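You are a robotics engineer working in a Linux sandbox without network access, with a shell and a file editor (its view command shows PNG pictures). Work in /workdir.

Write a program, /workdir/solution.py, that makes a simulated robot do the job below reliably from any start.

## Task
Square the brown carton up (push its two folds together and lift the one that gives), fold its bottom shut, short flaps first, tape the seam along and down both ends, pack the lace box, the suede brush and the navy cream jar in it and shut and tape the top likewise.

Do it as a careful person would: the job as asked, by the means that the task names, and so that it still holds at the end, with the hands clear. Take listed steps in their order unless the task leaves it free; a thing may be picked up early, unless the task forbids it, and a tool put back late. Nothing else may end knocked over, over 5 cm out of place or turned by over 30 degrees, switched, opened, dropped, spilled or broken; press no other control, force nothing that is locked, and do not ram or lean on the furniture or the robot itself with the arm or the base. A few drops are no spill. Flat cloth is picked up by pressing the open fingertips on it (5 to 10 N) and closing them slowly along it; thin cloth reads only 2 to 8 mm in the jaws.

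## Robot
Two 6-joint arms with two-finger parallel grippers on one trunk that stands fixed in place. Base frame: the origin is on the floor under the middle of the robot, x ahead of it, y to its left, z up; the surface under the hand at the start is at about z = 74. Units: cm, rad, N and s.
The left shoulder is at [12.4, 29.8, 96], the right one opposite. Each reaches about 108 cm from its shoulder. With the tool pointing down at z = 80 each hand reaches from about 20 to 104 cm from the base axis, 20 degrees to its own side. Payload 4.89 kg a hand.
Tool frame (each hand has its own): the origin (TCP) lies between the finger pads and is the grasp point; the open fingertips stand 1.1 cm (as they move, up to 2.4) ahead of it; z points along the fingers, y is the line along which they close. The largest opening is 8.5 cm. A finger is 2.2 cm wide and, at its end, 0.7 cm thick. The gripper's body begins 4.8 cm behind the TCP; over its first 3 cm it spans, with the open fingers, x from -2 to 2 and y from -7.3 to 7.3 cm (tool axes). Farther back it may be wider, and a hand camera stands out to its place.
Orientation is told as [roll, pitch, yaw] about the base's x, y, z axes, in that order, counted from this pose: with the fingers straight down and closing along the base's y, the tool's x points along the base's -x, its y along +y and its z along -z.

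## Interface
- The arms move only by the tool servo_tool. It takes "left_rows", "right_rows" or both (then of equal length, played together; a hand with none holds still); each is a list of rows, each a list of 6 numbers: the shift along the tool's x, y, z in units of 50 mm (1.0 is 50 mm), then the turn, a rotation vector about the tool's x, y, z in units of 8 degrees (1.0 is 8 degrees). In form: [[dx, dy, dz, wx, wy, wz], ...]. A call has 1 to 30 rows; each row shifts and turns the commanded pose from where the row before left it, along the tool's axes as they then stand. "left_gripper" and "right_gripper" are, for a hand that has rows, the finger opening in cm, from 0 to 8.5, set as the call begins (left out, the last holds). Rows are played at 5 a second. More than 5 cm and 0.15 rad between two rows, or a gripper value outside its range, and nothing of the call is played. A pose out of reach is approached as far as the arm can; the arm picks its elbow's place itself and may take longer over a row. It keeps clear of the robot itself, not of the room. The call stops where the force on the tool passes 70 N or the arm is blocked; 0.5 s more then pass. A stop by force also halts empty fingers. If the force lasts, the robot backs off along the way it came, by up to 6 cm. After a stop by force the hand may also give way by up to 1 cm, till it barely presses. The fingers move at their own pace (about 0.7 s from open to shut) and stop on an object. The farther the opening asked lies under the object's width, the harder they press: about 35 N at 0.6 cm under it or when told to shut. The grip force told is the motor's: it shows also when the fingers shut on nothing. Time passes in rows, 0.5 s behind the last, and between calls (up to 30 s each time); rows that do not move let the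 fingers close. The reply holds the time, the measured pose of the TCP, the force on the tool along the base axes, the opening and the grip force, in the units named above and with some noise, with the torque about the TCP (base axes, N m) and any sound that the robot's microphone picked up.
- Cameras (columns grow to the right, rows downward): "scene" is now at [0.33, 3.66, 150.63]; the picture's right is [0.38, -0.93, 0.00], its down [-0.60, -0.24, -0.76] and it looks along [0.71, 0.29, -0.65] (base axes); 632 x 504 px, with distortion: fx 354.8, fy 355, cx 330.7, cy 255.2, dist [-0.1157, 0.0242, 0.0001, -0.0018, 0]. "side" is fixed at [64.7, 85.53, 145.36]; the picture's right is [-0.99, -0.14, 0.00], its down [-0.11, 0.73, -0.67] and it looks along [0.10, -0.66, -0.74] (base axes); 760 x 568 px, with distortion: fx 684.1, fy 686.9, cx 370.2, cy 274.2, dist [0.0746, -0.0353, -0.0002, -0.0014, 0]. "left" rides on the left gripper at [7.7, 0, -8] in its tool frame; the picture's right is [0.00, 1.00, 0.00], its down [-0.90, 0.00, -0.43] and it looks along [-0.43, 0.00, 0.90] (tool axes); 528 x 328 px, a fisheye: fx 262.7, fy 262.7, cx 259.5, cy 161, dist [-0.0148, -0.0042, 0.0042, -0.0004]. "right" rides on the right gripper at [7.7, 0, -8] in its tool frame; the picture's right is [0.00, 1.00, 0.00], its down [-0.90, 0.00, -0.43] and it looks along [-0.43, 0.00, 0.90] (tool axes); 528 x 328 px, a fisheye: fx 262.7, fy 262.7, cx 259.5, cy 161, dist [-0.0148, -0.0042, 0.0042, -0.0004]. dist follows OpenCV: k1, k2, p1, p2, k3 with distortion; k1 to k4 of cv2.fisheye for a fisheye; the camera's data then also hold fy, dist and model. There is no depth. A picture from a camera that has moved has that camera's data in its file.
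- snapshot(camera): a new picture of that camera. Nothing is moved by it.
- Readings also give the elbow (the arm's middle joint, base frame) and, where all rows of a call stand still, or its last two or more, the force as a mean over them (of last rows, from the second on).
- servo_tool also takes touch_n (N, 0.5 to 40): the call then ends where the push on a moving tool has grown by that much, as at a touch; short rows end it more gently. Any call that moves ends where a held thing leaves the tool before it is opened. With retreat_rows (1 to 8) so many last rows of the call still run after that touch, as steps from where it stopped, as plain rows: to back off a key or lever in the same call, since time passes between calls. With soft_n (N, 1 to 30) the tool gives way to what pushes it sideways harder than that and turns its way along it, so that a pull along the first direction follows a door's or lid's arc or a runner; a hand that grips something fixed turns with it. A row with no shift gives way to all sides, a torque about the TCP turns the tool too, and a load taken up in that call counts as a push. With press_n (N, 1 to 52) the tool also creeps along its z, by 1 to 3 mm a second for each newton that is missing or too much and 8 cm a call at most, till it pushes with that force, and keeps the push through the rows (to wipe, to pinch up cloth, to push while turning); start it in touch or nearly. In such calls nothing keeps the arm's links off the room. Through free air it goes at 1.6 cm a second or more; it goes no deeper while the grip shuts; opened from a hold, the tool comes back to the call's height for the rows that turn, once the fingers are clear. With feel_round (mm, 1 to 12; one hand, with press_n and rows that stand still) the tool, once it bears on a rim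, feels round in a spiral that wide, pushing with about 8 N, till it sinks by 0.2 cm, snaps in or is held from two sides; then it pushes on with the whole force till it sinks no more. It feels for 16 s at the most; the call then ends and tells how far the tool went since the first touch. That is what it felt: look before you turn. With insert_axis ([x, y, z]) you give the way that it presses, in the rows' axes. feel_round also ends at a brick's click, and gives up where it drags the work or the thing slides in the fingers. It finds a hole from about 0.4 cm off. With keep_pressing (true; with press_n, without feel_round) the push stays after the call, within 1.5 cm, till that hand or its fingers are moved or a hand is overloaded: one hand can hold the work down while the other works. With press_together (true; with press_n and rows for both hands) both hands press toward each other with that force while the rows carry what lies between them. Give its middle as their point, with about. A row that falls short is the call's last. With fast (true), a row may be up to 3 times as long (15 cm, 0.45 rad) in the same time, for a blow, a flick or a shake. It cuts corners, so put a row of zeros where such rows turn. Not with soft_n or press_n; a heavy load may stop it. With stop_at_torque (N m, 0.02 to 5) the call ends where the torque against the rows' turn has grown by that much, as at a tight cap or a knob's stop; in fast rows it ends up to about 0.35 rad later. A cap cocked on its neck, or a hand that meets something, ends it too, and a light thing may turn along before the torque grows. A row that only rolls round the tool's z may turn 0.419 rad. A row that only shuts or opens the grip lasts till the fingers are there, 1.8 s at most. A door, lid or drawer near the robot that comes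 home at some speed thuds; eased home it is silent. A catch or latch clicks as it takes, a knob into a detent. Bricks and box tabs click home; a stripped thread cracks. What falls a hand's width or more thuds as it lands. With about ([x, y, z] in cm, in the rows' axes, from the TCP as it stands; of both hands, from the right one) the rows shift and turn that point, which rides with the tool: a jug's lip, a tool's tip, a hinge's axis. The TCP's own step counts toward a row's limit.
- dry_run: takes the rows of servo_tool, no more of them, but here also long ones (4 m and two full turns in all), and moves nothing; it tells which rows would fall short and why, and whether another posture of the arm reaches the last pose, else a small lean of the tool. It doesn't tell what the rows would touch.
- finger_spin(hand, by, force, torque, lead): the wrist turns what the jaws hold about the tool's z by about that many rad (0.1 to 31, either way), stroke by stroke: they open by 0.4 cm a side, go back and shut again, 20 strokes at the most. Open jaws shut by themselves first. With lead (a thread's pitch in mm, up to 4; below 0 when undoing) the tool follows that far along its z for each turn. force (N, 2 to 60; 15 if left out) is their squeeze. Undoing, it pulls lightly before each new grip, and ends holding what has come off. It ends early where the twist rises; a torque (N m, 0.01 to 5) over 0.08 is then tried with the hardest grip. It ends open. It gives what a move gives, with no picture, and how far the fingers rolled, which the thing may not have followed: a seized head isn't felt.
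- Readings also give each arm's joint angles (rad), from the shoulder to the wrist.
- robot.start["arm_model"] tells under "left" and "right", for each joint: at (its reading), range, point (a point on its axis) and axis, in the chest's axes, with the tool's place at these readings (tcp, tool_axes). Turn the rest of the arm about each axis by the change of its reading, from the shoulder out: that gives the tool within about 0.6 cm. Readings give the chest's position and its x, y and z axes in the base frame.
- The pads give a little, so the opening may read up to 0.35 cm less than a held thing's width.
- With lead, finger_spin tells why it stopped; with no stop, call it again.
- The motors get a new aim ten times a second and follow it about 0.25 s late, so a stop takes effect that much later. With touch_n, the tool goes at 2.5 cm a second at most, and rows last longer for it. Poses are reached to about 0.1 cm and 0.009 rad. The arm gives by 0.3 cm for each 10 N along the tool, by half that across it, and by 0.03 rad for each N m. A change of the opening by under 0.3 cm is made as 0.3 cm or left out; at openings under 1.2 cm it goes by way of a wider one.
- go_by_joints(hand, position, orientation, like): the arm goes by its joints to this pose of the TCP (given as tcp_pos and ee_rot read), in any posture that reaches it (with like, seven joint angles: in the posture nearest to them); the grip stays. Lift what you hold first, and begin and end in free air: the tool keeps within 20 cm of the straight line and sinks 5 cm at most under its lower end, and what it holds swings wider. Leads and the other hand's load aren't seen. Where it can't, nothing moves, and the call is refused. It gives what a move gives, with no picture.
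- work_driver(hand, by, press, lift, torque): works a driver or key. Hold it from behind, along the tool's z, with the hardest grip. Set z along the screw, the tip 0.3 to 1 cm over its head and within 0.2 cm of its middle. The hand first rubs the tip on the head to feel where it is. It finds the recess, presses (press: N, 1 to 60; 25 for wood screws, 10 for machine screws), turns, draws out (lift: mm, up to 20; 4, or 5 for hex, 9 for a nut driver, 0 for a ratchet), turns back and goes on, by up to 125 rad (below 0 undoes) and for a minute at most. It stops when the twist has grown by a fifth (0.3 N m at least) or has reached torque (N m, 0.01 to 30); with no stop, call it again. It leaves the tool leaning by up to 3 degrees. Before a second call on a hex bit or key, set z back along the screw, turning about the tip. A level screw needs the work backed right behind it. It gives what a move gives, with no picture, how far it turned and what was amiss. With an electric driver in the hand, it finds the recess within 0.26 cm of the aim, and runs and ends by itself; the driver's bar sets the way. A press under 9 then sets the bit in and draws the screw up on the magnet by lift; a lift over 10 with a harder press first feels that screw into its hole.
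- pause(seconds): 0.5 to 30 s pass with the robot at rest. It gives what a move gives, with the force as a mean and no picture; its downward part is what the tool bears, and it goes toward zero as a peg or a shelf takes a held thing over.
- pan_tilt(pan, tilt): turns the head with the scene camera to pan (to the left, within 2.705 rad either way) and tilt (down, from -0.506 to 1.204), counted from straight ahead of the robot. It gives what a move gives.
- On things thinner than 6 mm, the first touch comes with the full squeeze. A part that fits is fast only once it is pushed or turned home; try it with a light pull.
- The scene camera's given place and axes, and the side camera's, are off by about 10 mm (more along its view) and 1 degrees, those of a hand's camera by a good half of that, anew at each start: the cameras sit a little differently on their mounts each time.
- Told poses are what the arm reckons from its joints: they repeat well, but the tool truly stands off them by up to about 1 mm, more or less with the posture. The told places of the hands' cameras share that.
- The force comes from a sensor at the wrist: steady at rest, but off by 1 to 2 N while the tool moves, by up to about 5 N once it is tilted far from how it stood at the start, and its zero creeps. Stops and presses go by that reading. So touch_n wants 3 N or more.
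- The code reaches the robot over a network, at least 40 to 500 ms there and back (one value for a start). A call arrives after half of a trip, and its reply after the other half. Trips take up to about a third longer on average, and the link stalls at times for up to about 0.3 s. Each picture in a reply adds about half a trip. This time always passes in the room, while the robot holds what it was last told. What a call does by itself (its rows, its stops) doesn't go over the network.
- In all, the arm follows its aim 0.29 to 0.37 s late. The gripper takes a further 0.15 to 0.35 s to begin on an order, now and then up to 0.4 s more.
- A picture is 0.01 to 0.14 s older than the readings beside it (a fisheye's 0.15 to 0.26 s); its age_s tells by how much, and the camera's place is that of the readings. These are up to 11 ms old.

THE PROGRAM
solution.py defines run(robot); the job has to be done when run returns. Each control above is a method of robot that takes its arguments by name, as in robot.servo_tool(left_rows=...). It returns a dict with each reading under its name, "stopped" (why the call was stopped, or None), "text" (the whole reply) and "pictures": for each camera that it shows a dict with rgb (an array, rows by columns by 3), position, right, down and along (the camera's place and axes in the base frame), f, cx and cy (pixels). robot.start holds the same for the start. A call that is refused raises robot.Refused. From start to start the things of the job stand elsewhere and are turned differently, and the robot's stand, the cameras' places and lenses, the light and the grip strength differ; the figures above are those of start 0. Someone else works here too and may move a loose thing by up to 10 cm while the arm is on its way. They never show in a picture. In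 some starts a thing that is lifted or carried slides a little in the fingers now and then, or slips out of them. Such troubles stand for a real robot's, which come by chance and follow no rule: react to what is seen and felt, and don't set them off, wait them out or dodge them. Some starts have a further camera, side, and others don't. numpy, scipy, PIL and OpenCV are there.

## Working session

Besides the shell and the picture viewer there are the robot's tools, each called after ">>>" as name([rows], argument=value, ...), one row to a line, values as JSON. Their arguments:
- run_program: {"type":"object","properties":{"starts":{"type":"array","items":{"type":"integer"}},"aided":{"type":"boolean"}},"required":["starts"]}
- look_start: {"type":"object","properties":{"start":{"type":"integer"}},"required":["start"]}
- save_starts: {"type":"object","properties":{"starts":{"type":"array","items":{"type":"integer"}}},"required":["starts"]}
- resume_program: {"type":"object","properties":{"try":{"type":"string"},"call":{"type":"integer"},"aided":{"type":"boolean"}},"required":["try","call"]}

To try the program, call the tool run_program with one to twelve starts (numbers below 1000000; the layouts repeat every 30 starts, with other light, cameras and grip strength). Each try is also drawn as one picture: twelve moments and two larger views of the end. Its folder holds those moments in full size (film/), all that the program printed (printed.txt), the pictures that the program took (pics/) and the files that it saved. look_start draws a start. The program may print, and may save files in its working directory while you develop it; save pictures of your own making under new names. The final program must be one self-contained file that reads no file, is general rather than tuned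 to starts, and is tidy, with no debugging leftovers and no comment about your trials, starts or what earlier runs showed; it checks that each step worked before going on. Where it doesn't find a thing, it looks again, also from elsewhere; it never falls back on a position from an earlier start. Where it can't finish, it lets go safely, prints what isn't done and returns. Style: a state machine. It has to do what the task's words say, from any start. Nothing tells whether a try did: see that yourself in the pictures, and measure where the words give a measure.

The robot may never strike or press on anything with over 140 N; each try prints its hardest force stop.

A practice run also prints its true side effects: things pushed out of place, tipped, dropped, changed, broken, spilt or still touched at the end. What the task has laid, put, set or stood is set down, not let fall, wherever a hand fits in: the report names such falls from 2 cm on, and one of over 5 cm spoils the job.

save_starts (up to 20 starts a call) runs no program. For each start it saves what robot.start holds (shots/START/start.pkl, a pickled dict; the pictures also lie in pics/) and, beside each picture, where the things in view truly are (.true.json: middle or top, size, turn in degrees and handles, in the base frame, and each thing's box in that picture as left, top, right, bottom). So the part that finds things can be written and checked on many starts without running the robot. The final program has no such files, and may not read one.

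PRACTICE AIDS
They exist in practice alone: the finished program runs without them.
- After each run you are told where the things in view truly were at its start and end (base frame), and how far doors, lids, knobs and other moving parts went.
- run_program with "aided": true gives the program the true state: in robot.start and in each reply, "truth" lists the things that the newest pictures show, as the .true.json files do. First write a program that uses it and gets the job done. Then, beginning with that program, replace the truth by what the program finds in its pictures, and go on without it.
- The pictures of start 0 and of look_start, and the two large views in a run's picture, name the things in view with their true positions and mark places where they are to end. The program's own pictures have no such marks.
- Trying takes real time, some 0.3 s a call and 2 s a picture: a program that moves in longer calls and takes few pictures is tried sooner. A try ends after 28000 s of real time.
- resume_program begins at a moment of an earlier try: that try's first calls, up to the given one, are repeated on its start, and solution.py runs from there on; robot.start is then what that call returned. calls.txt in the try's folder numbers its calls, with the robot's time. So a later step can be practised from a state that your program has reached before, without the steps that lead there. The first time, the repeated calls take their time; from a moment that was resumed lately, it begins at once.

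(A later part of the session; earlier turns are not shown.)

```bash
cd /workdir; sed -n 1,360p src/e_job.py
```

```text
# ---------------------------------------------------------------- the job

PARKED = {'left': (vec(46, 52, 106), DOWN), 'right': (vec(46, -22, 106), DOWN)}
HOLDING = pointing(20, 25) @ rot(EZ, 10)
FOLDING = rot(EY, -15) @ rot(EX, -35) @ rot(EZ, -90) @ DOWN


class Job:
    """What is known of the bench, and one method for each state; each returns the next state."""

    def __init__(self, robot):
        self.rig = Rig(robot, self.obstacles)
        self.mounts = {hand: np.zeros(6) for hand in SIDE}
        self.furniture = [region(48, 140, -80, 90, 14), region(93, 140, -80, 90, 32), region(-50, 140, 84, 120, 120)]
        self.edge = self.station = self.carton = self.stance = self.view = None
        self.things = {}
        self.gun_home = self.gun_view = self.gun_slide = None
        self.holding_flaps = False
        self.end = 'bottom'
        self.creased = set()
        self.done = set()
        self.visits = Counter()

    # ------------------------------------------------------------ what is where

    def obstacles(self, *without):
        blocks = self.furniture + ([] if self.carton is None or 'carton' in without else [self.carton])
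        without += tuple(hold.name for hold in self.rig.held.values() if hold)
        for name, block in self.things.items():
            if name not in without:
                blocks = blocks + (gun_blocks(block) if name == GUN else [block])
        return blocks

    def set_carton(self, stance, x, y, yaw=0.0):
        self.stance, self.carton = stance, Block(x, y, yaw, *STANCES[stance][:3])

    def picture(self, hand):
        return self.rig.picture(hand).mounted(self.mounts[hand])

    def look(self, hand, target, distance, bearing=0, slant=0, spins=range(0, 360, 30)):
        """A picture of the target from as near the wished direction as the arm safely gets."""
        rig = self.rig
        wish = rot(rot(EZ, bearing) @ EY, slant) @ EZ
        ways = [(0, 0)] + list(itertools.product((10, 20, 30, 42, 55), range(0, 360, 30)))
        options = [(viewpoint(target, distance, lean, toward, spin), rot(rot(EZ, toward) @ EY, lean) @ EZ)
                   for lean, toward in ways for spin in spins]
        q = joints(hand, [pose for pose, _ in options], 1.0)
        effort = np.linalg.norm((q - joints(hand, [rig.aim[hand]], None)) * (1, 1, 1, 1, 1, 0.4), axis=1)
        cost = effort + 5 * np.array([np.linalg.norm(direction - wish) for _, direction in options])
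        for index in np.argsort(np.nan_to_num(cost, nan=1e3))[:np.isfinite(cost).sum()]:
            pose, direction = options[index]
            sight = target + np.linspace(3, distance, 12)[:, None] * direction
            hidden = self.carton is not None and self.carton.distance(target) > 1 > self.carton.distance(sight).min()
            if not hidden and q[index, 3] < 0.5 and rig.clearance(hand, q[index, None], hand_balls(8.5))[0] > 3:
                rig.travel(hand, pose, 8.5)
                return self.picture(hand)
        raise Trouble(f'the {hand} camera has no view of {target.round()}')

    def sight_carton(self, *stances):
        """Looks for the carton in one of the stances and notes where it is."""
        for bearing, slant, distance in ((180, 0, 28), (150, 25, 30), (210, 25, 36)):
            distance += 8 * (stances[0] == 'flat')
            view = self.look('left', self.carton.at(z=STANCES[stances[0]][2]), distance, bearing, slant,
                             self.carton.yaw + vec(-20, 0, 20, 160, 200))
            area = Block(*self.carton[:3], 26, 26, 0)
            fits = {stance: locate([view], carton_shape(stance), area, self.carton.yaw + np.arange(-36, 37, 6), 1.4)
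                    for stance in stances}
            stance = max(fits, key=lambda stance: fits[stance].support)
            if fits[stance].support > 0.6:
                self.set_carton(stance, *fits[stance][:3])
                self.view = view
                return self.carton
        raise Trouble(f'the carton is not seen {stances[0]}')

    def recognise(self, name, views, area):
        """Notes where a thing is if the views show it within the area."""
        if name == GUN:
            fit, size = locate(views, GUN_SHAPE, area, range(-60, 61, 6)), (30.7, 12.5, 5.8)
        else:
            size = ITEMS[name].size
            fit = locate(views, ITEMS[name].shape, area, range(0, 180 if size[0] > size[1] else 1, 12))
        if fit.support > 0.55:
            self.things[name] = Block(*fit[:3], *size)
        return bool(fit.support > 0.55)

    def bench(self, name):
        """The part of the table where a thing may lie."""
        return region(self.edge, self.edge + 44, *((35, 85) if name == GUN else (-25, 60)))

    def find(self, name):
        """Looks closely at a thing: where it was last, then from other sides, then all over the table."""
        distance = 32 if name == GUN else 25

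        def close_look(bearing, slant):
            last = self.things[name]
            target = last.at(-4 * (name == GUN), 0, last.height)
            view = self.look('left', target, distance, bearing, slant)
            return self.recognise(name, [view], Block(*target[:2], 0, 28, 28, 0)) and math.dist(last[:2], self.things[name][:2])

        for bearing, slant in ((180, 0), (120, 25), (240, 25)):
            moved = name in self.things and close_look(bearing, slant)
            if moved is not False and (moved < 4 or close_look(180, 0) is not False):
                return self.things[name]
        for x, y in ((12, 0), (30, 5), (30, 35), (15, 58)):
            view = self.look('left', vec(self.edge + x, y, TABLE), 36)
            if self.recognise(name, [view], self.bench(name)) and close_look(180, 0) is not False:
                return self.things[name]
        raise Trouble(f'the {name} is not found')

    def park(self, hand):
        if np.linalg.norm(self.rig.pose(hand)[0] - PARKED[hand][0]) > 3:
            self.rig.travel(hand, PARKED[hand], 8.5)

    # ------------------------------------------------------------ finding everything

    def survey(self):
        """Finds the bench and the things on it, and the true places of the cameras from the flat carton."""
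        stops = {'left': (((76, 34), 42, 20, 180, 0), ((80, 52), 38, 10, 180, -90),
                          ((80, 22), 38, 8, 180, -165), ((84, 10), 34, 15, 170, 100)),
                 'right': (((78, 16), 40, 25, 215, 20), ((78, 16), 38, 15, 230, -120), ((78, 20), 38, 20, 240, 110))}
        views, fits, again = {}, {}, self.visits['survey'] - 1
        for hand, other in (('right', 'left'), ('left', 'right')):
            self.park(other)
            views[hand] = []
            for target, distance, slant, bearing, spin in stops[hand]:
                self.rig.travel(hand, viewpoint(vec(*target, TABLE), distance + 2 * again, slant + 4 * again, bearing, spin))
                views[hand].append(self.rig.picture(hand))
            shape = carton_shape('flat')
            rough = locate(views[hand], shape, region(58, 102, 8, 50), range(-45, 46, 5), 1.6)
            self.mounts[hand] = np.zeros(6)
            fits[hand] = refine(views[hand], shape, np.array(rough[:3]), (2, 1.2, 0.7, 0.5), self.mounts[hand])
            if fits[hand].support < 0.65:
                raise Trouble(f'the {hand} camera does not show the flat carton')
        self.edge, contrast = table_edge(views['left'] + views['right'])
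        if contrast < 2.5:
            raise Trouble('the edge of the table is not seen')
        mat = mat_edge(views['left'] + views['right'], self.edge)
        self.furniture = surroundings(self.edge, mat)
        self.set_carton('flat', *fits['left'][:3])
        for name in (*ITEMS, GUN):
            if not self.recognise(name, views['left'], self.bench(name)):
                self.find(name)
        self.station = work_place(self.edge, mat)
        return 'align'

    # ------------------------------------------------------------ making room

    def berth(self, flat):
        """Where the flat carton should lie: square to the table's edge, where both arms reach its folds."""
        x, gun = self.edge + 4.5, gun_blocks(self.things[GUN])

        def merit(y):
            way = [flat._replace(x=flat.x + (x - flat.x) * k, y=flat.y + (y - flat.y) * k, yaw=flat.yaw * (1 - k))
                   for k in (0.2, 0.4, 0.6, 0.8, 1)]
            items = min(block.gap(self.things[name]) for block in way for name in ITEMS)
            tool = min(block.gap(part) for block in way + [region(x - 4, x + 4, y + 20, y + 23.5)] for part in gun)
            return min(items, 1) + 3 * min(tool, 1) - 0.05 * abs(y - self.station[1] - 3)

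        return flat._replace(x=x, y=max(np.arange(20, 42, 0.5), key=merit), yaw=0.0)

    def align(self):
        """Draws the flat carton to its berth under the fingertips of both hands."""
        rig = self.rig
        flat = self.sight_carton('flat')
        goal = self.berth(flat)
        if abs(goal.x - flat.x) < 1.5 and abs(goal.y - flat.y) < 2.5 and abs(flat.yaw) < 3:
            return 'gather'
        touch = {'left': ((-1.5, 12, 1.1), rot(EY, -10) @ DOWN), 'right': ((-1.5, -13, 1.3), rot(EZ, 40) @ rot(EY, -30) @ DOWN)}

        def tips(block, height):
            return {hand: shifted(fingertip(block.at(*at), axes), 0, 0, height) for hand, (at, axes) in touch.items()}

        for hand, pose in tips(flat, 6).items():
            rig.travel(hand, pose, 0)
        rig.move(**tips(flat, 0.5), rest=3)
        for hand in SIDE:
            rig.press(hand, -EZ, 6, 1.6, rig.force(hand))
        depth = {hand: rig.aim[hand][0][2] - pose[0][2] for hand, pose in tips(flat, 0).items()}
        lag = 0.6 * unit(goal.at() - flat.at() + 1e-3)
        rig.move(**{hand: shifted(pose, *lag[:2], depth[hand]) for hand, pose in tips(goal, 0).items()}, step=1.2, rest=2)
        self.carton = goal
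        rig.move(**tips(goal, 7))
        self.park('right')
        return 'align'

    def grasps(self, name, block, hands, tilts, blocks, margin=0.0):
        """The ways to take or leave an item that are in reach and clear of the blocks, best first."""
        length, width, _ = ITEMS[name].size
        spins = range(0, 360, 180 if length > width else 15)
        found = []
        for hand, spin, tilt in itertools.product(hands, spins, tilts):
            pose = on_item(name, block, spin, tilt)
            q = joints(hand, [pose, backed(pose, 3), backed(pose, 7), shifted(pose, 0, 0, 5.5)], 0.5 + margin)
            if np.isnan(q).any():
                continue
            for opening in (width + 2.8, width + 1.4):
                balls = hand_balls(opening)
                gap = self.rig.clearance(hand, q, balls, blocks).min()
                if min(gap - margin / 2, self.rig.clearance(hand, q, balls, [region(0, 200, -90, 90, 0)]).min()) > 0.2:
                    cost = abs(tilt) / 20 + 0.3 * abs(q[0, 5]) - opening + 0.5 * (hand == 'right') - min(gap, 2)
                    found.append((cost, Grasp(hand, spin, tilt, opening)))
                    break
        return [grasp for _, grasp in sorted(found)]

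    def packing_grasps(self, name, block, carton, margin=0.0):
        earlier = list(ITEMS)[:list(ITEMS).index(name)]
        blocks = self.obstacles('carton', name, *earlier) + [carton._replace(length=19.5, width=26.5)]
        return self.grasps(name, block, ['left'], [ITEMS[name].tilt], blocks, margin)

    def well_placed(self, name, block, margin=0.0):
        """Whether an item is out of the way of the work on the carton and can be taken for packing."""
        (x, y), carton = self.station, self.carton
        zones = [region(x - 30, x + 11.5, y - 19.5, y + 25)]
        if self.stance == 'flat':
            zones += [region(x - 30, carton.x + 7.5, min(carton.y - 26.5, y - 22), y), carton]
            carton = Block(x, y, 0.0, *STANCES['top open'][:3])
        return all(block.gap(zone) > margin for zone in zones) and bool(self.packing_grasps(name, block, carton, margin))

    def relocate(self, name):
        """Carries an item to a free place beside or behind the carton. Tells whether there is a way."""
        block, blocks = self.things[name], self.obstacles(name)
        ways = {}
        for grasp in self.grasps(name, block, SIDE, range(-55, 36, 5), blocks):
            ways.setdefault((grasp.hand, grasp.tilt), grasp)
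        yaws = range(0, 180 if block.length > block.width else 1, 30)
        spots = [block._replace(x=self.edge + x, y=y, yaw=yaw) for x in np.arange(7, 37, 1.5) for y in range(-10, 50, 2)
                 for yaw in yaws if ways and math.dist((self.edge + x, y), SHOULDER[:2]) < 94]
        spots.sort(key=lambda spot: math.dist(spot[:2], block[:2]) + math.dist(spot[:2], SHOULDER[:2]))
        for spot in spots:
            if (all(spot.gap(other) > (3.2 if other.height < 5 else 2) for other in blocks)
                    and self.well_placed(name, spot, 0.8)):
                for grasp in ways.values():
                    for there in self.grasps(name, spot, [grasp.hand], [grasp.tilt], blocks):
                        self.pick(name, grasp)
                        self.put(there.hand, on_item(name, spot, there.spin, there.tilt), there.opening)
                        self.things[name] = spot
                        return True
        return False

    def pull(self, name):
        """Slides an item toward the left shoulder under the shut fingers. Tells whether there is a way."""
        rig, block, blocks = self.rig, self.things[name], self.obstacles(name)
        home = math.degrees(math.atan2(*(SHOULDER - block.at())[1::-1]))
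        for length, swerve, dip, lean in itertools.product((10, 6), (0, -20, -40, 20, -60), (60, 50, 40, 32), (0, 14, -14)):
            shift, axes = rot(EZ, home + swerve) @ vec(length, 0, 0), pointing(home + 180, dip) @ rot(EZ, lean)
            start = fingertip(block.at(z=block.height), axes)
            way = [shifted(start, *(shift * k)) for k in (0, 0.5, 1)]
            q = joints('left', way + [shifted(start, 0, 0, 3), shifted(start, 0, 0, -0.5)], 0.3)
            trail = [block._replace(x=block.x + shift[0] * k, y=block.y + shift[1] * k) for k in (0.25, 0.5, 0.75, 1)]
            if (not np.isnan(q).any() and rig.clearance('left', q, hand_balls(0), blocks).min() > 0.5
                    and all(part.gap(other) > 0.3 for part in trail for other in blocks)):
                rig.travel('left', shifted(start, 0, 0, 3), 0)
                rig.move(left=shifted(start, 0, 0, 0.6), rest=3)
                rig.press('left', -EZ, 4.5, 1.8, rig.force('left'))
                rig.move(left=shifted(rig.aim['left'], *shift), step=0.8, rest=2)
                self.things[name] = trail[-1]
                rig.move(left=shifted(rig.aim['left'], 0, 0, 4))
                rig.grip('left', 8.5)
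                return True
        return False

    def gather(self):
        """Moves the items that lie in the way, or too far off to be packed past the standing carton."""
        misplaced = [name for name in ITEMS if not self.well_placed(name, self.things[name])]
        if not misplaced:
            return 'square'
        for action, name in itertools.product((self.relocate, self.pull), sorted(misplaced, key=lambda name: self.things[name].x)):
            if self.well_placed(name, self.find(name)) or action(name):
                self.park('right')
                self.find(name)
                return 'gather'
        raise Trouble(f'there is no way to move the {misplaced[0]}')

    # ------------------------------------------------------------ taking and putting

    def pick(self, name, grasp):
        rig, hand, block = self.rig, grasp.hand, self.things[name]
        if hand == 'right':
            self.park('left')
        pose = on_item(name, block, grasp.spin, grasp.tilt)
        rig.travel(hand, backed(pose, 7), grasp.opening)
        if refine([self.picture(hand)], ITEMS[name].shape, np.array(block[:3]), (0.8,)).support < 0.4:
            raise Trouble(f'the {name} is no longer where it was')
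        if rig.move(**{hand: pose}, step=0.5, touch_n=10):
            raise Trouble(f'the fingers meet something beside the {name}')
        rig.grip(hand, block.width - 1)
        if abs(rig.opening(hand) - block.width) > 0.7:
            rig.grip(hand, grasp.opening)
            raise Trouble(f'the {name} is not in the fingers')
        middles = [block.at(x * (block.length - block.width) / 2, 0, block.height / 2) - pose[0] for x in (-1, 0, 1)]
        balls = np.c_[middles @ pose[1], [max(block.width, block.height) / 2 + 0.2] * 3]
        rig.held[hand] = Hold(name, rig.opening(hand), balls, pose, grasp.opening)
        rig.move(**{hand: shifted(pose, 0, 0, 5.5)}, step=1.5)

    def put(self, hand, pose, opening, above=5.5, slack=1.6):
        """Lowers a held thing till it stands, lets go and draws the hand back."""
        rig = self.rig
        rig.travel(hand, shifted(pose, 0, 0, above))
        rig.move(**{hand: shifted(pose, 0, 0, -1.2)}, step=0.5, touch_n=5)
        if rig.pose(hand)[0][2] > pose[0][2] + slack:
            raise Trouble(f'the {rig.held[hand].name} meets something on its way down')
        rig.held[hand] = None
        rig.grip(hand, opening)
        rig.move(**{hand: shifted(pose, 0, 0, above)}, step=2)

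    def put_back(self, hand):
        name, _, _, pose, opening = self.rig.held[hand]
        if name == GUN:
            self.rig.travel(hand, shifted(self.on_gun(self.gun_home, vec(0, 0, 0)), 0, 0, 7))
            self.watch_gun()
            pose, self.things[GUN] = self.on_gun(self.gun_home, vec(0, 0, 0)), self.gun_home
        self.put(hand, pose, opening, slack=math.inf)

    # ------------------------------------------------------------ squaring and turning the carton

    def square(self):
        """Pushes the two folds together, lifts the one that gives and bends the walls past upright."""
        rig = self.rig
        flat = self.sight_carton('flat')
        if abs(flat.x - self.edge - 4.5) > 2 or abs(flat.yaw) > 4:
            return 'align'
        stop, fold = flat.at(0, 20.45, 0.15), flat.at(0, -20.45, 0.9)
        rig.travel('left', two_fingers('left', stop + (0, 0.7, 7), 0), 6)
        rig.travel('right', one_jaw(fold + (0, -0.9, 7), 25), 8.5)
        if rig.move(left=two_fingers('left', stop + (0, 0.7, 1.5), 0), right=one_jaw(fold + (0, -0.9, 1.5), 25), touch_n=12):
            raise Trouble('a hand meets something beside the folds', 'gather')
        rig.move(left=two_fingers('left', stop + (0, 0.7, 0), 0), right=one_jaw(fold + (0, -0.9, 0), 25), step=0.5, rest=3)
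        zero = rig.force('right')
        rig.move(left=two_fingers('left', stop - (0, 0.3, 0), 0), right=one_jaw(fold + (0, 0.7, 0), 25), step=0.5, rest=3)
        if (zero - rig.force('right'))[1] < 3:
            raise Trouble('the folds are not between the fingers')
        slide = stop[1] - 12 - self.station[1]

        def raised(angle):
            part = float(np.clip((angle - 30) / 50, 0, 1))
            shift = vec(0, -slide * part, 0)
            return (two_fingers('left', stop + shift + (0, -0.3, 1.1 * part), 34 * part),
                    one_jaw(fold + shift + (0, 16.9 - 16.2 * cos(angle), 15.3 * sin(angle)), 25 + angle / 4.5))

        def bent(angle, deeper=0.0):
            hinge = vec(flat.x, self.station[1] - 12, TABLE + 0.3)
            return shifted(on_corner(hinge, angle, 90 - angle / 2, min(30, angle / 2 - 32)), 0, 0, -deeper)

        left, right = map(list, zip(*map(raised, range(5, 101, 5))))
        self.set_carton('squared', flat.x, self.station[1])
        rig.move(left=left, right=right + [bent(102)], step=1, turn=4, rest=3)
        rig.press('right', -EZ, 16, 2.5, zero)
        deeper = (bent(102)[0] - rig.aim['right'][0])[2]
        rig.move(left=[shifted(rig.aim['left'], 0, 3, 1.5), shifted(rig.aim['left'], -6, 16, 20)])
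        rig.move(right=[bent(angle, deeper * (127 - angle) / 25) for angle in (108, 114, 119, 124)], step=1.5)
        stopped = rig.move(right=[bent(angle) for angle in range(127, 151, 4)], step=0.4, touch_n=15)
        rig.move(right=[bent(angle) for angle in range(132, 91, -5)], step=1.5)
        rig.move(right=[shifted(rig.aim['right'], 0, -2, 1.5), shifted(rig.aim['right'], -3, -10, 6)], step=1.5)
        self.sight_carton('squared', 'flat')
        if not stopped or self.stance != 'squared':
            raise Trouble('the carton has not opened', 'square' if self.stance == 'flat' else 'stand')
        self.done.add('square the carton up')
        return 'stand'
```

```bash
cd /workdir; sed -n 360,700p src/e_job.py; cat src/dev.py
```

```text
        return 'stand'

    def tip(self, after, x):
        """Takes the carton by its ends between both hands and turns its near side up."""
        rig, carton = self.rig, self.carton
        start, end = carton.at(STANCES[self.stance][3], 0, STANCES[self.stance][4]), vec(x, self.station[1], TABLE + STANCES[after][4])
        offset = vec(0, 0, 0) if self.stance == 'bottom shut' else vec(-0.5, 0, 1.0)

        def hands(angle, gap, lift):
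            part = angle / 90
            middle = start + (end - start) * part
            middle[2] = TABLE + lift + (start[2] - TABLE) * cos(angle) + (end[2] - TABLE) * sin(angle)
            turn = rot(EZ, carton.yaw * (1 - part)) @ rot(EY, angle)
            return {hand: two_fingers(hand, middle + turn @ (offset + (0, side * (12.3 + gap), 0)), 32, turn @ rot(EY, -70))
                    for hand, side in SIDE.items()}

        for hand, pose in hands(0, 5, 3).items():
            rig.travel(hand, pose, 6)
        rig.move(**hands(0, 3.5, 0), rest=3)
        zero = {hand: rig.force(hand) for hand in SIDE}

        def squeeze():
            return sum((rig.force(hand) - zero[hand])[1] * side for hand, side in SIDE.items()) / 2

        gap = -0.2
        rig.move(**hands(0, gap, 0), step=0.6, rest=3)
        while squeeze() < 8 and gap > -1.2:
            gap -= max(0.1, (10 - squeeze()) * 0.035)
            rig.move(**hands(0, gap, 0), rest=3)
        if squeeze() < 8:
            rig.move(**hands(0, 4, 0))
            raise Trouble('the carton is not between the hands')
        way = [hands(angle, gap, 1.5) for angle in range(0, 91, 6)]
        rig.move(**{hand: [poses[hand] for poses in way] for hand in SIDE}, step=2.2, rest=3)
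        rig.move(**hands(90, gap, -1.2), step=0.3, touch_n=4)
        rig.move(**{hand: [shifted(rig.aim[hand], 0, side * out, up) for out, up in ((1.5, 0), (5, 2))]
                    for hand, side in SIDE.items()}, step=1)
        self.set_carton(after, x - STANCES[after][3], self.station[1])

    def stand(self):
        """Stands the squared carton on its top flaps."""
        self.sight_carton('squared', 'bottom open')
        if self.stance == 'squared':
            self.tip('bottom open', self.station[0])
        return 'short_flaps'

    def lay_over(self):
        """First half of turning the carton upright."""
        self.sight_carton('bottom shut')
        self.tip('on its side', self.edge + 7)
        return 'set_upright'

    def set_upright(self):
        self.sight_carton('on its side')
        self.tip('top open', self.station[0])
        self.end = 'top'
        return 'pack'

    # ------------------------------------------------------------ flaps

    def rim(self):
        return STANCES[self.end + ' open'][4] + HALF_WALL

    def short_flaps(self):
        """Bends both short flaps far in, so that they spring back to lie flat."""
        rig = self.rig
        carton = self.sight_carton(self.end + ' open')
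        turn = rot(EZ, carton.yaw)

        def pose(hand, angle):
            side = SIDE[hand]
            axes = (turn @ rot(EY, -18 * (hand == 'right')) @ rot(EX, -side * np.interp(angle, [100, 150, 175], [25, 14, 4]))
                    @ rot(EZ, -side * 90) @ DOWN)
            return on_flap(carton.at(2, side * 12.1, self.rim() - 0.4), -side * turn @ EY, angle,
                           np.interp(angle, [90, 150], [5.5, 4.5]), axes)

        for hand in SIDE:
            rig.travel(hand, shifted(pose(hand, -30), 0, SIDE[hand], 2), 0)
        deepest = 152 if self.end in self.creased else 165
        self.creased.add(self.end)
        rig.move(**{hand: [pose(hand, angle) for angle in np.linspace(-15, deepest, 20)] for hand in SIDE}, step=1.5, rest=3)
        behind = max(np.linalg.norm(rig.pose(hand)[0] - rig.aim[hand][0]) for hand in SIDE)
        rig.move(**{hand: [pose(hand, 145), pose(hand, 125), pose(hand, 100), shifted(pose(hand, 80), 0, 0, 3),
                           shifted(pose(hand, 80), -3, 9 * side, 6)] for hand, side in SIDE.items()}, step=2)
        if behind > 1.2:
            raise Trouble('a short flap does not fold in')
        return 'long_flaps'

    def long_flaps(self):
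        """Folds both long flaps down and leaves the right hand holding them."""
        rig = self.rig
        self.park('right')
        carton = self.sight_carton(self.end + ' half shut', self.end + ' shut')
        turn, rim = rot(EZ, carton.yaw), self.rim()
        self.set_carton(self.end + ' half shut', *carton[:3])

        def hands(angle):
            return {'left': on_flap(carton.at(8.7, 1, rim), -turn @ EX, angle, 6.5, turn @ FOLDING),
                    'right': on_flap(carton.at(-8.7, 1, rim), turn @ EX, angle, 6.5, turn @ HOLDING)}

        def sweep(*angles):
            return {hand: [hands(angle)[hand] for angle in np.linspace(*angles)] for hand in SIDE}

        rig.travel('right', shifted(hands(-20)['right'], -2, -2, 2), 0)
        rig.travel('left', shifted(hands(-20)['left'], 1, 8, 4), 0)
        rig.move(**hands(-20), step=2, rest=3)
        zero = {hand: rig.force(hand) for hand in SIDE}
        if rig.move(**sweep(-15, 65, 11), step=0.5, touch_n=17):
            rig.move(**{hand: shifted(rig.aim[hand], 2.5 * side, 0, 0) for hand, side in SIDE.items()}, step=1)
            raise Trouble('the long flaps jam', 'short_flaps')
        rig.move(**sweep(72, 88, 3), step=1, rest=2)
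        rig.move(right=[fingertip(carton.at(x, y, rim + 0.8), turn @ HOLDING) for x, y in ((-1, 1), (1.8, 1.5))],
                 left=shifted(hands(90)['left'], *(4 * turn @ EY)), step=1.2, rest=3)
        rig.press('right', -EZ, 12, 2.5, zero['right'])
        self.set_carton(self.end + ' shut', *carton[:3])
        self.holding_flaps = True
        rig.move(left=[shifted(rig.aim['left'], 0, 3, 4), shifted(rig.aim['left'], -2, 12, 8)])
        rig.grip('left', 8.5)
        return 'take_gun'

    def release_flaps(self):
        rig = self.rig
        if self.holding_flaps:
            self.holding_flaps = False
            rig.move(right=[shifted(rig.aim['right'], 0, 0, 3), shifted(rig.aim['right'], -8, -8, 8)], step=2)

    # ------------------------------------------------------------ tape

    def on_gun(self, gun, pivot):
        """The pose that holds the lying gun, turned about a point of it if the wrist's range asks for that."""
        for turn in range(25):
            axes = rot(EZ, gun.yaw - turn)
            pose = self.despite_slide((gun.at(*pivot) + axes @ (GUN_GRIP - pivot), axes @ GUN_TOOL))
            if reachable('left', [pose, shifted(pose, -2, 0, 8)]):
                return pose
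        raise Trouble('the handle of the tape gun is out of reach')

    def grasp_gun(self, gun):
        rig = self.rig
        self.gun_slide = np.zeros(3), np.eye(3)
        pose = self.on_gun(gun, GUN_GRIP)
        rig.travel('left', shifted(pose, -2, 0, 8), 6)
        fit = refine([self.picture('left')], GUN_SHAPE, np.array(gun[:3]), (0.8, 0.5))
        if fit.support < 0.4 or math.dist(fit[:2], gun[:2]) > 1:
            raise Trouble('the tape gun is no longer where it was')
        if rig.move(left=[shifted(pose, 0, 0, 4), pose], step=0.5, touch_n=10):
            raise Trouble('the fingers meet something beside the handle of the tape gun')
        rig.grip('left', 0)
        if abs(rig.opening('left') - 2.2) > 0.5:
            rig.grip('left', 6)
            raise Trouble('the tape gun is not in the fingers')
        self.gun_home = self.gun_home or gun
        rig.held['left'] = Hold(GUN, rig.opening('left'), np.c_[in_hand(GUN_BALLS), GUN_BALLS[:, 3]], pose, 6)
        rig.move(left=shifted(pose, 0, 0, 0.6), rest=2)
        self.gun_view = self.picture('left')
        rig.move(left=shifted(pose, 0, 0, 7), step=1.5)

    def watch_gun(self, most=180):
        """Looks how far the gun has slid in the jaws since it was grasped."""
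        self.gun_slide = shift, turn = slide(self.gun_view, self.picture('left'), 'red', in_hand(GUN_MARKS))
        balls = np.c_[in_hand(GUN_BALLS) @ turn.T + shift, GUN_BALLS[:, 3]]
        self.rig.held['left'] = self.rig.held['left']._replace(balls=balls)
        if turn[0, 0] < cos(most):
            raise Trouble('the tape gun has turned in the fingers')

    def despite_slide(self, pose):
        shift, turn = self.gun_slide
        return pose[0] - pose[1] @ turn.T @ shift, pose[1] @ turn.T

    def take_gun(self):
        self.sight_carton(self.end + ' shut')
        self.grasp_gun(self.find(GUN))
        return 'tape'

    def with_gun(self, along, height, lean, aside=0.0):
        """The pose that has the roller's axis at a place over the seam; the gun leans toward the far end."""
        carton = self.carton
        turn = rot(EZ, carton.yaw)
        nose, flank = turn @ vec(0, -sin(lean), -cos(lean)), -turn @ EX
        axes = np.column_stack([nose, np.cross(flank, nose), flank])
        roller = carton.at(aside, along, carton.height + height)
        return self.despite_slide((roller - axes @ (GUN_ROLLER - GUN_GRIP), axes @ GUN_TOOL))

    def tape(self):
        """Rolls one strip up the right end, along the seam and down the left end, and cuts it."""
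        rig, carton = self.rig, self.carton
        seam = rot(EZ, carton.yaw) @ EY
        zeros = {}
        rig.travel('left', self.with_gun(12, 8, 55, 7))
        self.watch_gun(8)
        for along, lean in ((12, 55), (0, 25), (-12, 5)):
            rig.move(left=self.with_gun(along, 7, lean, 7), step=3, rest=4)
            zeros[lean] = rig.force('left')
        rig.move(left=[self.with_gun(-16, 5, -8, 5), self.with_gun(-17.5, 2, -18), self.with_gun(-15.5, -5.5, -20)], step=2.5, rest=4)
        zeros[-20] = rig.force('left')
        rig.sync('left')
        self.watch_gun()

        def roll(direction, stops, reach):
            """Presses the roller on and rolls it through the stops; returns how far off the surface was."""
            depth = 0.0
            for along, height, lean in stops:
                pose = self.with_gun(along, height, lean)
                rig.move(left=shifted(pose, *(depth * direction)), step=1.2, turn=3, rest=3)
                zero = [np.interp(lean, sorted(zeros), [zeros[key][axis] for key in sorted(zeros)]) for axis in range(3)]
                rig.press('left', direction, 7, reach, np.array(zero))
                depth = (rig.aim['left'][0] - pose[0]) @ direction

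        rig.heard.clear()
        roll(seam, [(-14.2, height, -20) for height in (-5.5, -3, -0.2)], 3.5)
        rig.move(left=[self.with_gun(*stop) for stop in ((-12.9, 1.2, -18), (-12.3, 2.1, -12), (-11.3, 2.1, 0))], step=1, turn=3)
        roll(-EZ, [(-11, 1.5, 5), (-9, 1.5, 12)], 3)
        if not any('rip' in sound for sound in rig.heard):
            raise Trouble('no tape comes off the roll')
        zero = rig.force('right') - (0, 0, 12)
        axes = rig.aim['right'][1]
        rig.move(right=[shifted(rig.aim['right'], -1, -0.5, 1.8), fingertip(carton.at(-5.5, 0, carton.height + 1), axes),
                        fingertip(carton.at(-5.5, 0, carton.height), axes)], step=2, rest=3)
        rig.press('right', -EZ, 12, 3, zero)
        roll(-EZ, [(along, 1.0, np.interp(along, [-11, -4, 11.3], [5, 25, 55])) for along in (-9, -4, 1, 6, 11.3)], 3)
        rig.move(left=[self.with_gun(*stop, 55) for stop in ((12.2, 1.1), (13.3, 0.9), (14, 0.1))], step=1)
        roll(-seam, [(14, -0.8, 55), (14, -3, 55), (14, -5.5, 55)], 3.5)
        depth = rig.aim['left'][0] - self.with_gun(14, -5.5, 55)[0]
        for lean in (47, 43, 40, 37):
            if not any('snap' in sound for sound in rig.heard):
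                rig.move(left=shifted(self.with_gun(14, -5.5, lean), *depth), turn=2, rest=3)
        rig.move(left=[self.with_gun(16, -5.5, 42), self.with_gun(19, -2, 38)], step=1.5)
        return 'return_gun'

    def return_gun(self):
        """Lays the gun back and sees that it lies as it did."""
        if self.rig.held['left']:
            self.put_back('left')
        gun, home = self.find(GUN), self.gun_home
        if math.dist(gun[:2], home[:2]) > 2.5 or abs(gun.yaw - home.yaw) > 20:
            self.grasp_gun(gun)
            return 'return_gun'
        self.gun_home = None
        return 'inspect'

    def inspect(self):
        """Checks that the flaps stay shut and that the strip lies along the seam and down both ends."""
        self.release_flaps()
        carton = self.sight_carton(self.end + ' shut')
        views = [self.view]
        for hand, side in SIDE.items():
            views.append(self.look(hand, carton.at(0, 9 * side, carton.height), 27, 90 * side + carton.yaw, 42))
            self.park(hand)
        parts = [('seam', views, [carton.at(x, y, carton.height) for x in (-0.9, 0.9) for y in np.arange(-11.5, 11.6, 0.5)])]
        parts += [(hand + ' end', [view], [carton.at(0, 12.3 * side, carton.height - down) for down in np.arange(0.5, 3.6, 0.25)])
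                  for (hand, side), view in zip(SIDE.items(), views[1:])]
        for part, sights, points in parts:
            taped = np.max([np.prod(view.sample(view.likeness('orange'), np.array(points)), axis=0) for view in sights], axis=0)
            if np.mean(taped > 0.35) < 0.85:
                raise Trouble(f'there is no tape on the {part}', 'long_flaps')
        self.done |= {f'fold the {self.end} shut', f'tape the {self.end}'}
        return 'lay_over' if self.end == 'bottom' else 'finish'

    # ------------------------------------------------------------ packing

    def pack(self):
        """Sets the next item down in the carton."""
        self.park('right')
        name = next((name for name in ITEMS if 'pack the ' + name not in self.done), None)
        carton = self.sight_carton('top open')
        if name is None:
            return 'short_flaps'
        item = ITEMS[name]
        grasps = self.packing_grasps(name, self.find(name), carton)
        if not grasps:
            if self.relocate(name) or self.pull(name):
                return 'pack'
            raise Trouble(f'there is no way to take the {name}')
        self.pick(name, grasps[0])
        slot = Block(*carton.at(*item.slot)[:2], carton.yaw, *item.size)
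        self.put('left', shifted(on_item(name, slot, item.spin, item.tilt), 0, 0, 0.6), item.size[1] + 0.9, 21)
        del self.things[name]
        self.rig.grip('left', 8.5)
        self.done.add('pack the ' + name)
        return 'pack'

    def finish(self):
        """Lets go of everything and takes both hands away."""
        self.release_flaps()
        for hand in SIDE:
            if self.rig.held[hand]:
                self.put_back(hand)
            self.park(hand)

    # ------------------------------------------------------------ when something goes wrong

    def recover(self):
        """Lifts the hands clear, but for one that holds the flaps, and puts back what they still hold."""
        rig = self.rig
        for hand in filter(rig.lost, SIDE):
            name, rig.held[hand] = rig.held[hand].name, None
            x, y, _ = rig.pose(hand)[0] + (12 * (name == GUN), 0, 0)
            self.things[name] = self.things[name]._replace(x=x, y=y)
        for hand in ['left'] if self.holding_flaps else SIDE:
            rig.sync(hand)
            for _ in range(8):
                loose = self.obstacles()[len(self.furniture):]
                if not loose or rig.clearance(hand, joints(hand, [rig.aim[hand]], None), rig.balls(hand), loose)[0] > 1.5:
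                    break
                rig.move(**{hand: shifted(rig.aim[hand], 0, 0, 3)}, step=1.5)
        for hand in SIDE:
            if rig.held[hand]:
                self.put_back(hand)


Grasp = namedtuple('Grasp', 'hand spin tilt opening')
STEPS = ['square the carton up', 'fold the bottom shut', 'tape the bottom', *('pack the ' + name for name in ITEMS),
         'fold the top shut', 'tape the top']
AFTER_TROUBLE = {'tape': 'take_gun'}
MOST_TROUBLES, MOST_VISITS = 6, 16


def work(job, state):
    """Runs the states, with a recovery after each trouble, till the job is done or has to be given up."""
    troubles, troubled = Counter(), False
    while state:
        job.visits[state] += 1
        try:
            if troubled:
                job.recover()
            troubled, state = False, getattr(job, state)()
        except Trouble as trouble:
            print(f'{state}: {trouble}')
            troubles[state] += 1
            troubled, state = True, trouble.then or AFTER_TROUBLE.get(state, state)
        if state and (troubles[state] >= MOST_TROUBLES or job.visits[state] >= MOST_VISITS):
            state = None if state == 'finish' else 'finish'
    missing = [step for step in STEPS if step not in job.done]
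    print('Not done: ' + ', '.join(missing) if missing else 'All done.')


def run(robot):
    work(Job(robot), 'survey')


# ================= dev hooks
import builtins, pickle, os, sys, json, time, traceback
_LOG = open('log.txt', 'w'); _TR = open('trace.txt', 'w')
def print(*a):
    builtins.print(*a, file=_LOG); _LOG.flush(); builtins.print('##', *a, file=_TR); _TR.flush()
def note(*a):
    builtins.print('   #', *a, file=_TR); _TR.flush()
np.set_printoptions(precision=2, suppress=True, linewidth=200)
STATES = globals().get('STATES') or 'survey align gather square stand short_flaps long_flaps take_gun tape return_gun inspect lay_over set_upright pack finish'.split()
CFG = json.load(open('/workdir/tmp/cfg.json'))
def _f(v, n=1): return '(' + ','.join('%.*f' % (n, x) for x in v) + ')'
class Spy:
    def __init__(s, robot, n=0):
        s.r = robot; s.start = robot.start; s.Refused = robot.Refused; s.n = n; s.last = robot.start; s.truth = {}; s.shots = open('shots.pkl', 'wb'); s.state = ''
    def brief(s):
        out = []
        for k, t in s.truth.items():
            if 'now' in t: out.append(''.join(w[0] for w in k.split()[2:]) + '%.0f' % t['now'])
        return ' '.join(sorted(out))
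    def __getattr__(s, name):
        f = getattr(s.r, name)
        def call(**kw):
            st = [fr for fr in traceback.extract_stack()[:-1] if fr.name not in ('play', 'move', 'work', 'run', 'wrapped') and 'solution' in fr.filename]
            who = '>'.join('%s:%d' % (fr.name, fr.lineno) for fr in st[-3:])
            rep = f(**kw); s.n += 1
            tr = rep.get('truth')
            if tr:
                if isinstance(tr, dict): tr = tr.get('things', tr)
                for t in tr: s.truth[t['name']] = t
            if name == 'snapshot':
                h = kw['camera']; p = dict(rep['pictures'][h]); p['rgb'] = cv2.imencode('.png', np.asarray(p['rgb']))[1]
                pickle.dump(dict(pic=p, hand=h, n=s.n, truth=tr, state=s.state, who=who, **({'p': s.last[h + '_tcp_pos'], 'rot': s.last[h + '_ee_rot'], 'o': s.last[h + '_opening']} if h in SIDE else {})), s.shots); s.shots.flush()
                builtins.print(s.n, who, 'PIC', h, s.brief(), *['%s%s%.0f/%s' % (t['name'].split()[-1], _f(t.get('centre', t.get('top'))), t['yaw'], t.get('tilt', '')) for t in tr or [] if t['name'] in (*ITEMS, 'red tape gun', 'brown carton inside')], file=_TR)
            else:
                s.last = rep
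                hs = [h for h in SIDE if h + '_rows' in kw]; hs += [h for h in SIDE if h not in hs and np.linalg.norm(rep[h + '_contact_force']) > 4]
                txt = ' '.join('%s%s F%s o%.1f' % (h[0].upper(), _f(rep[h + '_tcp_pos']), _f(rep[h + '_contact_force']), rep[h + '_opening']) for h in hs)
                extra = [l for l in rep['text'].split('\n') if 'heard' in l or 'as far as' in l or 'left the' in l]
                builtins.print(s.n, 't%.0f' % rep.get('clock', 0), who, len(kw.get(hs[0] + '_rows', [])) if hs else name, txt, ('STOP ' + str(rep['stopped'])[:70]) if rep['stopped'] else '', *extra, file=_TR)
            _TR.flush()
            return rep
        return call
def _dump(job, state, spy):
    d = {k: v for k, v in job.__dict__.items() if k not in ('rig', 'view', 'gun_view') and not callable(v)}
    def plain(v):
        if isinstance(v, Block): return ('Block', tuple(v))
        if isinstance(v, dict) and not isinstance(v, Counter): return {k: plain(x) for k, x in v.items()}
        if isinstance(v, list): return [plain(x) for x in v]
        if isinstance(v, tuple) and hasattr(v, '_fields'): return (type(v).__name__, tuple(v))
        return v
    pickle.dump((state, plain(d), job.rig.aim, plain(job.rig.held), {k: v for k, v in spy.last.items() if k not in ('pictures', 'truth')}), open('job_%d.pkl' % spy.n, 'wb'))
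def _load(v):
    if isinstance(v, tuple) and len(v) == 2 and isinstance(v[0], str) and v[0] in globals() and isinstance(v[1], tuple): return globals()[v[0]](*v[1])
    if isinstance(v, dict) and not isinstance(v, Counter): return {k: _load(x) for k, x in v.items()}
    if isinstance(v, list): return [_load(x) for x in v]
    return v
class _Stop(Exception): pass
def run(robot):
    resumed = bool(CFG['try']) and robot.start['clock'] > 0
    spy = Spy(robot, CFG['call'] if resumed else 0)
    state = 'survey'
    if resumed:
        state, d, aim, load, last = pickle.load(open('/workdir/runs/%s/job_%d.pkl' % (CFG['try'], CFG['call']), 'rb'))
        spy.start = spy.last = last
    job = Job(spy)
    if resumed:
        job.__dict__.update(_load(d)); job.rig.held = _load(load); job.rig.aim = aim; state = CFG.get('state') or state
    for name in STATES:
        def wrapped(fn=getattr(job, name), name=name):
            _dump(job, name, spy); spy.state = name
            print('[%d t%.0f cpu%.0f] %s' % (spy.n, spy.last.get('clock', 0), time.process_time(), name), job.stance, _f(job.carton[:3]) if job.carton else '', spy.brief())
            if name + ':' + job.end == CFG.get('stop') or name == CFG.get('stop'): raise _Stop
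            return fn()
        setattr(job, name, wrapped)
    try:
        work(job, state)
    except _Stop:
        pass
    except Exception:
        print(traceback.format_exc())
    print('[%d t%.0f] end' % (spy.n, spy.last.get('clock', 0)), spy.brief())
```

```bash
cd /workdir; cat > clean.sh <<'E'
cd /workdir; cat src/a_geometry.py src/b_robot.py src/c_vision.py src/d_things.py src/e_job.py > solution.py; python3 -m pyflakes solution.py 2>/dev/null; python3 -c "import ast;ast.parse(open('solution.py').read())"; wc solution.py
E
sh clean.sh; cat ed.py lg.sh tr.sh; cat dv.py; ls runs | tail -30
```

```text
 1394  8798 71933 solution.py
A,B,C,D,J=('/workdir/src/'+n+'.py' for n in ('a_geometry','b_robot','c_vision','d_things','e_job'))
def sub(f,a,b):
    s=open(f).read(); assert s.count(a)==1,(f,a,s.count(a)); open(f,'w').write(s.replace(a,b))
def between(f,a,b,new):
    s=open(f).read(); assert s.count(a)==1,(f,a,s.count(a)); i=s.index(a); j=s.index(b,i) if b else len(s); open(f,'w').write(s[:i]+new+s[j:])
# sh lg.sh [run-prefix] ; shows log
d=$(ls -d /workdir/runs/${1}* | tail -1); echo $d; cut -c1-${2:-200} $d/log.txt
# sh tr.sh from to [run-prefix]
d=$(ls -d /workdir/runs/${3}* | tail -1); awk -v a=$1 -v b=$2 '/^[0-9]/{n=$1} n>=a&&n<=b' $d/trace.txt | sed -E 's/the force on the tool changed.*/touch/; s/stopped in row/r/' | sed -E "s/bbf.* rw[0-9]+//; s/bbf.* rbf-?[0-9]+//; s/look:[0-9]+>picture:[0-9]+>picture:[0-9]+//; s/picture:[0-9]+>picture:[0-9]+//; s/>travel:[0-9]+/>T/" | cut -c1-${4:-230}
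# offline vision helpers
import glob,pickle,sys,time
for f in ('a_geometry','b_robot','c_vision','d_things'): exec(open(f'/workdir/src/{f}.py').read())
np.set_printoptions(precision=2,suppress=True,linewidth=170)
from mont import mont as _mont
def mont(ims,cols,out="/workdir/tmp/m1.png",scale=1.0,labels=None): _mont(ims,cols,out,scale,labels)
def raw(run):
    f=open(run+'/shots.pkl','rb'); out=[]
    while True:
        try: x=pickle.load(f)
        except EOFError: return out
        out+=x if isinstance(x,list) else [x]
def shots(run):
    V=[];T={}
    for s in raw(run):
        if s['hand'] not in SIDE: continue
        p=dict(s['pic']); p['rgb']=cv2.imdecode(p['rgb'],1)
        v=View(p,s['hand'],(np.array(s['p']),Rotation.from_euler('xyz',s['rot']).as_matrix()@DOWN),s['o']); v.rgb=p['rgb']; v.n=s['n']; v.state=s.get('state'); v.who=s.get('who')
        v.truth={t['name']:t for t in s['truth'] or []}; T.update(v.truth); V.append(v)
    return V,T
def flat_truth(T):
    t=T['brown carton inside']; a=t['yaw']+90
    return np.r_[(np.array(t['top'])+rot(EZ,a)@vec(4.45,-8.5,0))[:2],a]
def draw(v,shape,fit,img=None,col=(0,255,0)):
    img=np.ascontiguousarray(v.rgb[...,::-1]) if img is None else img
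    for o in shape:
        (p,),_=silhouette(o,np.array([fit[:3]]),v); _,seen,found=edges(v,o,np.array(fit[:3]),0.5)
        for q,s,f in zip(v.project(p),seen,found): cv2.circle(img,(int(q[0]),int(q[1])),2,col if f else (0,0,255) if s else (255,0,0),-1)
    return img
def like(v,t): return cv2.cvtColor((v.likeness(t)*255*(0.5+0.5*v.seen)).astype(np.uint8),cv2.COLOR_GRAY2BGR)
def mounts(run):
    f=sorted(glob.glob(run+'/job_*.pkl'),key=lambda f:int(f.split('_')[-1][:-4]))[-1]
    return pickle.load(open(f,'rb'))[1]['mounts']
def views(run):
    run=sorted(glob.glob('/workdir/runs/'+run+'*'))[-1]; V,T=shots(run); M=mounts(run)
    return {v.n:v.mounted(M[v.hand]) for v in V}
024_start3
025_start3
026_start3
027_start3
028_start3
029_start0
029_start1
029_start2
029_start7
030_start0
031_start1
031_start7
032_start2
033_start1
033_start4
033_start5
033_start6
034_start1
034_start5
035_start1
035_start7
036_start7
037_start7
038_start7
039_start7
040_start7
041_start7
042_start7
043_start7
044_start7
```

>>> run_program(starts=[39,40])

```text
start 39: the program ran to its end; ended at 1050 s after 371 calls; force stops 0; side effects: none; picture: runs/045_start39/film.png
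truly, at the start (base frame, cm): brown carton middle [86.7, 38.5, 74.2], turned -85.0 degrees; lace box middle [98.3, 6.7, 75.3], turned -159.0 degrees; brown carton inside top [82.3, 38.1, 82.8], turned -85.0 degrees; suede brush middle [86.1, 2.3, 76.0], turned -98.0 degrees; navy cream jar middle [73.9, 2.9, 76.1], turned 39.0 degrees; brown carton left bottom flap middle [77.5, 41.2, 74.9], turned to 0.0 degrees (shut 90.0, open 0.0); brown carton front bottom flap middle [77.4, 37.7, 74.2], turned to 0.0 degrees (shut 90.0, open 0.0); brown carton left wall middle [86.4, 42.0, 74.9], turned to 2.0 degrees (shut 90.0, open 0.0); brown carton back bottom flap middle [78.8, 20.8, 75.2], turned to 0.0 degrees (shut 90.0, open 0.0); brown carton right bottom flap middle [79.4, 17.3, 74.5], turned to -0.0 degrees (shut 90.0, open 0.0); brown carton left top flap middle [95.4, 42.7, 74.9], turned to 0.0 degrees (shut 90.0, open 0.0); brown carton back wall middle [88.1, 21.5, 75.2], turned to 178.0 degrees (shut 90.0, open 0.0); brown carton front top flap middle [96.1, 39.2, 74.2], turned to 0.0 degrees (shut 90.0, open 0.0)
truly, at the end (base frame, cm): brown carton middle [87.7, 21.1, 79.2], turned -90.0 degrees; lace box middle [81.3, 25.7, 76.0], turned -180.0 degrees; brown carton inside top [79.0, 21.0, 74.8], turned -90.0 degrees; suede brush middle [81.3, 20.0, 76.4], turned 0.0 degrees; navy cream jar middle [74.1, 23.6, 76.7], turned 80.0 degrees
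truly, parts that move: brown carton left bottom flap turns from 90 (shut) to 0 (open) degrees: 0 at the start, 0 to 159.3 on the way, 89.7 at the end; brown carton front bottom flap turns from 90 (shut) to 0 (open) degrees: 0 at the start, -1.5 to 90.3 on the way, 90 at the end; brown carton left wall turns from 90 (shut) to 0 (open) degrees: 2 at the start, 2 to 135 on the way, 91.5 at the end; brown carton back bottom flap turns from 90 (shut) to 0 (open) degrees: 0 at the start, -1.2 to 90.3 on the way, 90 at the end; brown carton right bottom flap turns from 90 (shut) to 0 (open) degrees: -0 at the start, -0 to 163.3 on the way, 89.7 at the end; brown carton left top flap turns from 90 (shut) to 0 (open) degrees: 0 at the start, 0 to 160.8 on the way, 90 at the end; brown carton back wall turns from 90 (shut) to 0 (open) degrees: 178 at the start, 45 to 178 on the way, 88.5 at the end; brown carton front top flap turns from 90 (shut) to 0 (open) degrees: 0 at the start, -1.6 to 90.3 on the way, 90.2 at the end
All done.

start 40: the program ran to its end; ended at 983 s after 353 calls; force stops 0; side effects: none; picture: runs/045_start40/film.png
truly, at the start (base frame, cm): brown carton middle [81.1, 35.4, 74.2], turned -105.0 degrees; lace box middle [93.4, 0.5, 75.4], turned 130.0 degrees; brown carton inside top [76.8, 36.6, 82.8], turned -105.0 degrees; suede brush middle [81.7, -1.7, 76.1], turned -157.0 degrees; navy cream jar middle [71.7, 2.9, 76.1], turned -104.0 degrees; brown carton front bottom flap middle [72.0, 37.9, 74.2], turned to 0.0 degrees (shut 90.0, open 0.0); brown carton left bottom flap middle [73.4, 41.2, 74.9], turned to 0.0 degrees (shut 90.0, open 0.0); brown carton right bottom flap middle [67.0, 18.1, 74.5], turned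 to -0.0 degrees (shut 90.0, open 0.0); brown carton back bottom flap middle [67.5, 21.6, 75.2], turned to 0.0 degrees (shut 90.0, open 0.0); brown carton right wall middle [75.6, 15.6, 74.5], turned to 2.0 degrees (shut 90.0, open 0.0); brown carton back wall middle [76.6, 19.1, 75.2], turned to 178.0 degrees (shut 90.0, open 0.0); brown carton left wall middle [82.0, 38.8, 74.9], turned to 2.0 degrees (shut 90.0, open 0.0); brown carton back top flap middle [85.6, 16.6, 75.2], turned to 0.0 degrees (shut 90.0, open 0.0); polishing cloth middle [86.1, -20.8, 76.1], its own corners [[80.2, -13.8, 74.2], [78.0, -23.5, 74.2], [93.2, -21.0, 74.2], [91.5, -9.5, 74.3]], 30% lying open
truly, at the end (base frame, cm): brown carton middle [82.2, 26.6, 79.2], turned -89.0 degrees; lace box middle [75.6, 31.2, 76.0], turned 180.0 degrees; brown carton inside top [73.6, 26.5, 74.8], turned -89.0 degrees; suede brush middle [76.0, 25.2, 76.4], turned -180.0 degrees; navy cream jar middle [68.3, 29.0, 76.7], turned 10.0 degrees; brown carton left top flap middle [73.4, 34.6, 83.9], turned to 90.0 degrees (shut 90.0, open 0.0); brown carton back top flap middle [69.2, 27.0, 84.3], turned to 90.2 degrees (shut 90.0, open 0.0); brown carton left wall middle [73.4, 39.0, 79.2], turned to 91.7 degrees (shut 90.0, open 0.0); brown carton back wall middle [64.9, 27.0, 79.2], turned to 88.3 degrees (shut 90.0, open 0.0)
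truly, parts that move: brown carton front bottom flap turns from 90 (shut) to 0 (open) degrees: 0 at the start, -1.5 to 90.3 on the way, 90 at the end; brown carton left bottom flap turns from 90 (shut) to 0 (open) degrees: 0 at the start, 0 to 156.6 on the way, 89.7 at the end; brown carton right bottom flap turns from 90 (shut) to 0 (open) degrees: -0 at the start, -0 to 163.2 on the way, 89.7 at the end; brown carton back bottom flap turns from 90 (shut) to 0 (open) degrees: 0 at the start, -1 to 90.3 on the way, 90 at the end; brown carton right wall turns from 90 (shut) to 0 (open) degrees: 2 at the start, 2 to 92.1 on the way, 91.7 at the end; brown carton back wall turns from 90 (shut) to 0 (open) degrees: 178 at the start, 45 to 178 on the way, 88.3 at the end; brown carton left wall turns from 90 (shut) to 0 (open) degrees: 2 at the start, 2 to 135 on the way, 91.7 at the end; brown carton back top flap turns from 90 (shut) to 0 (open) degrees: 0 at the start, -0.3 to 90.3 on the way, 90.2 at the end
All done.
```

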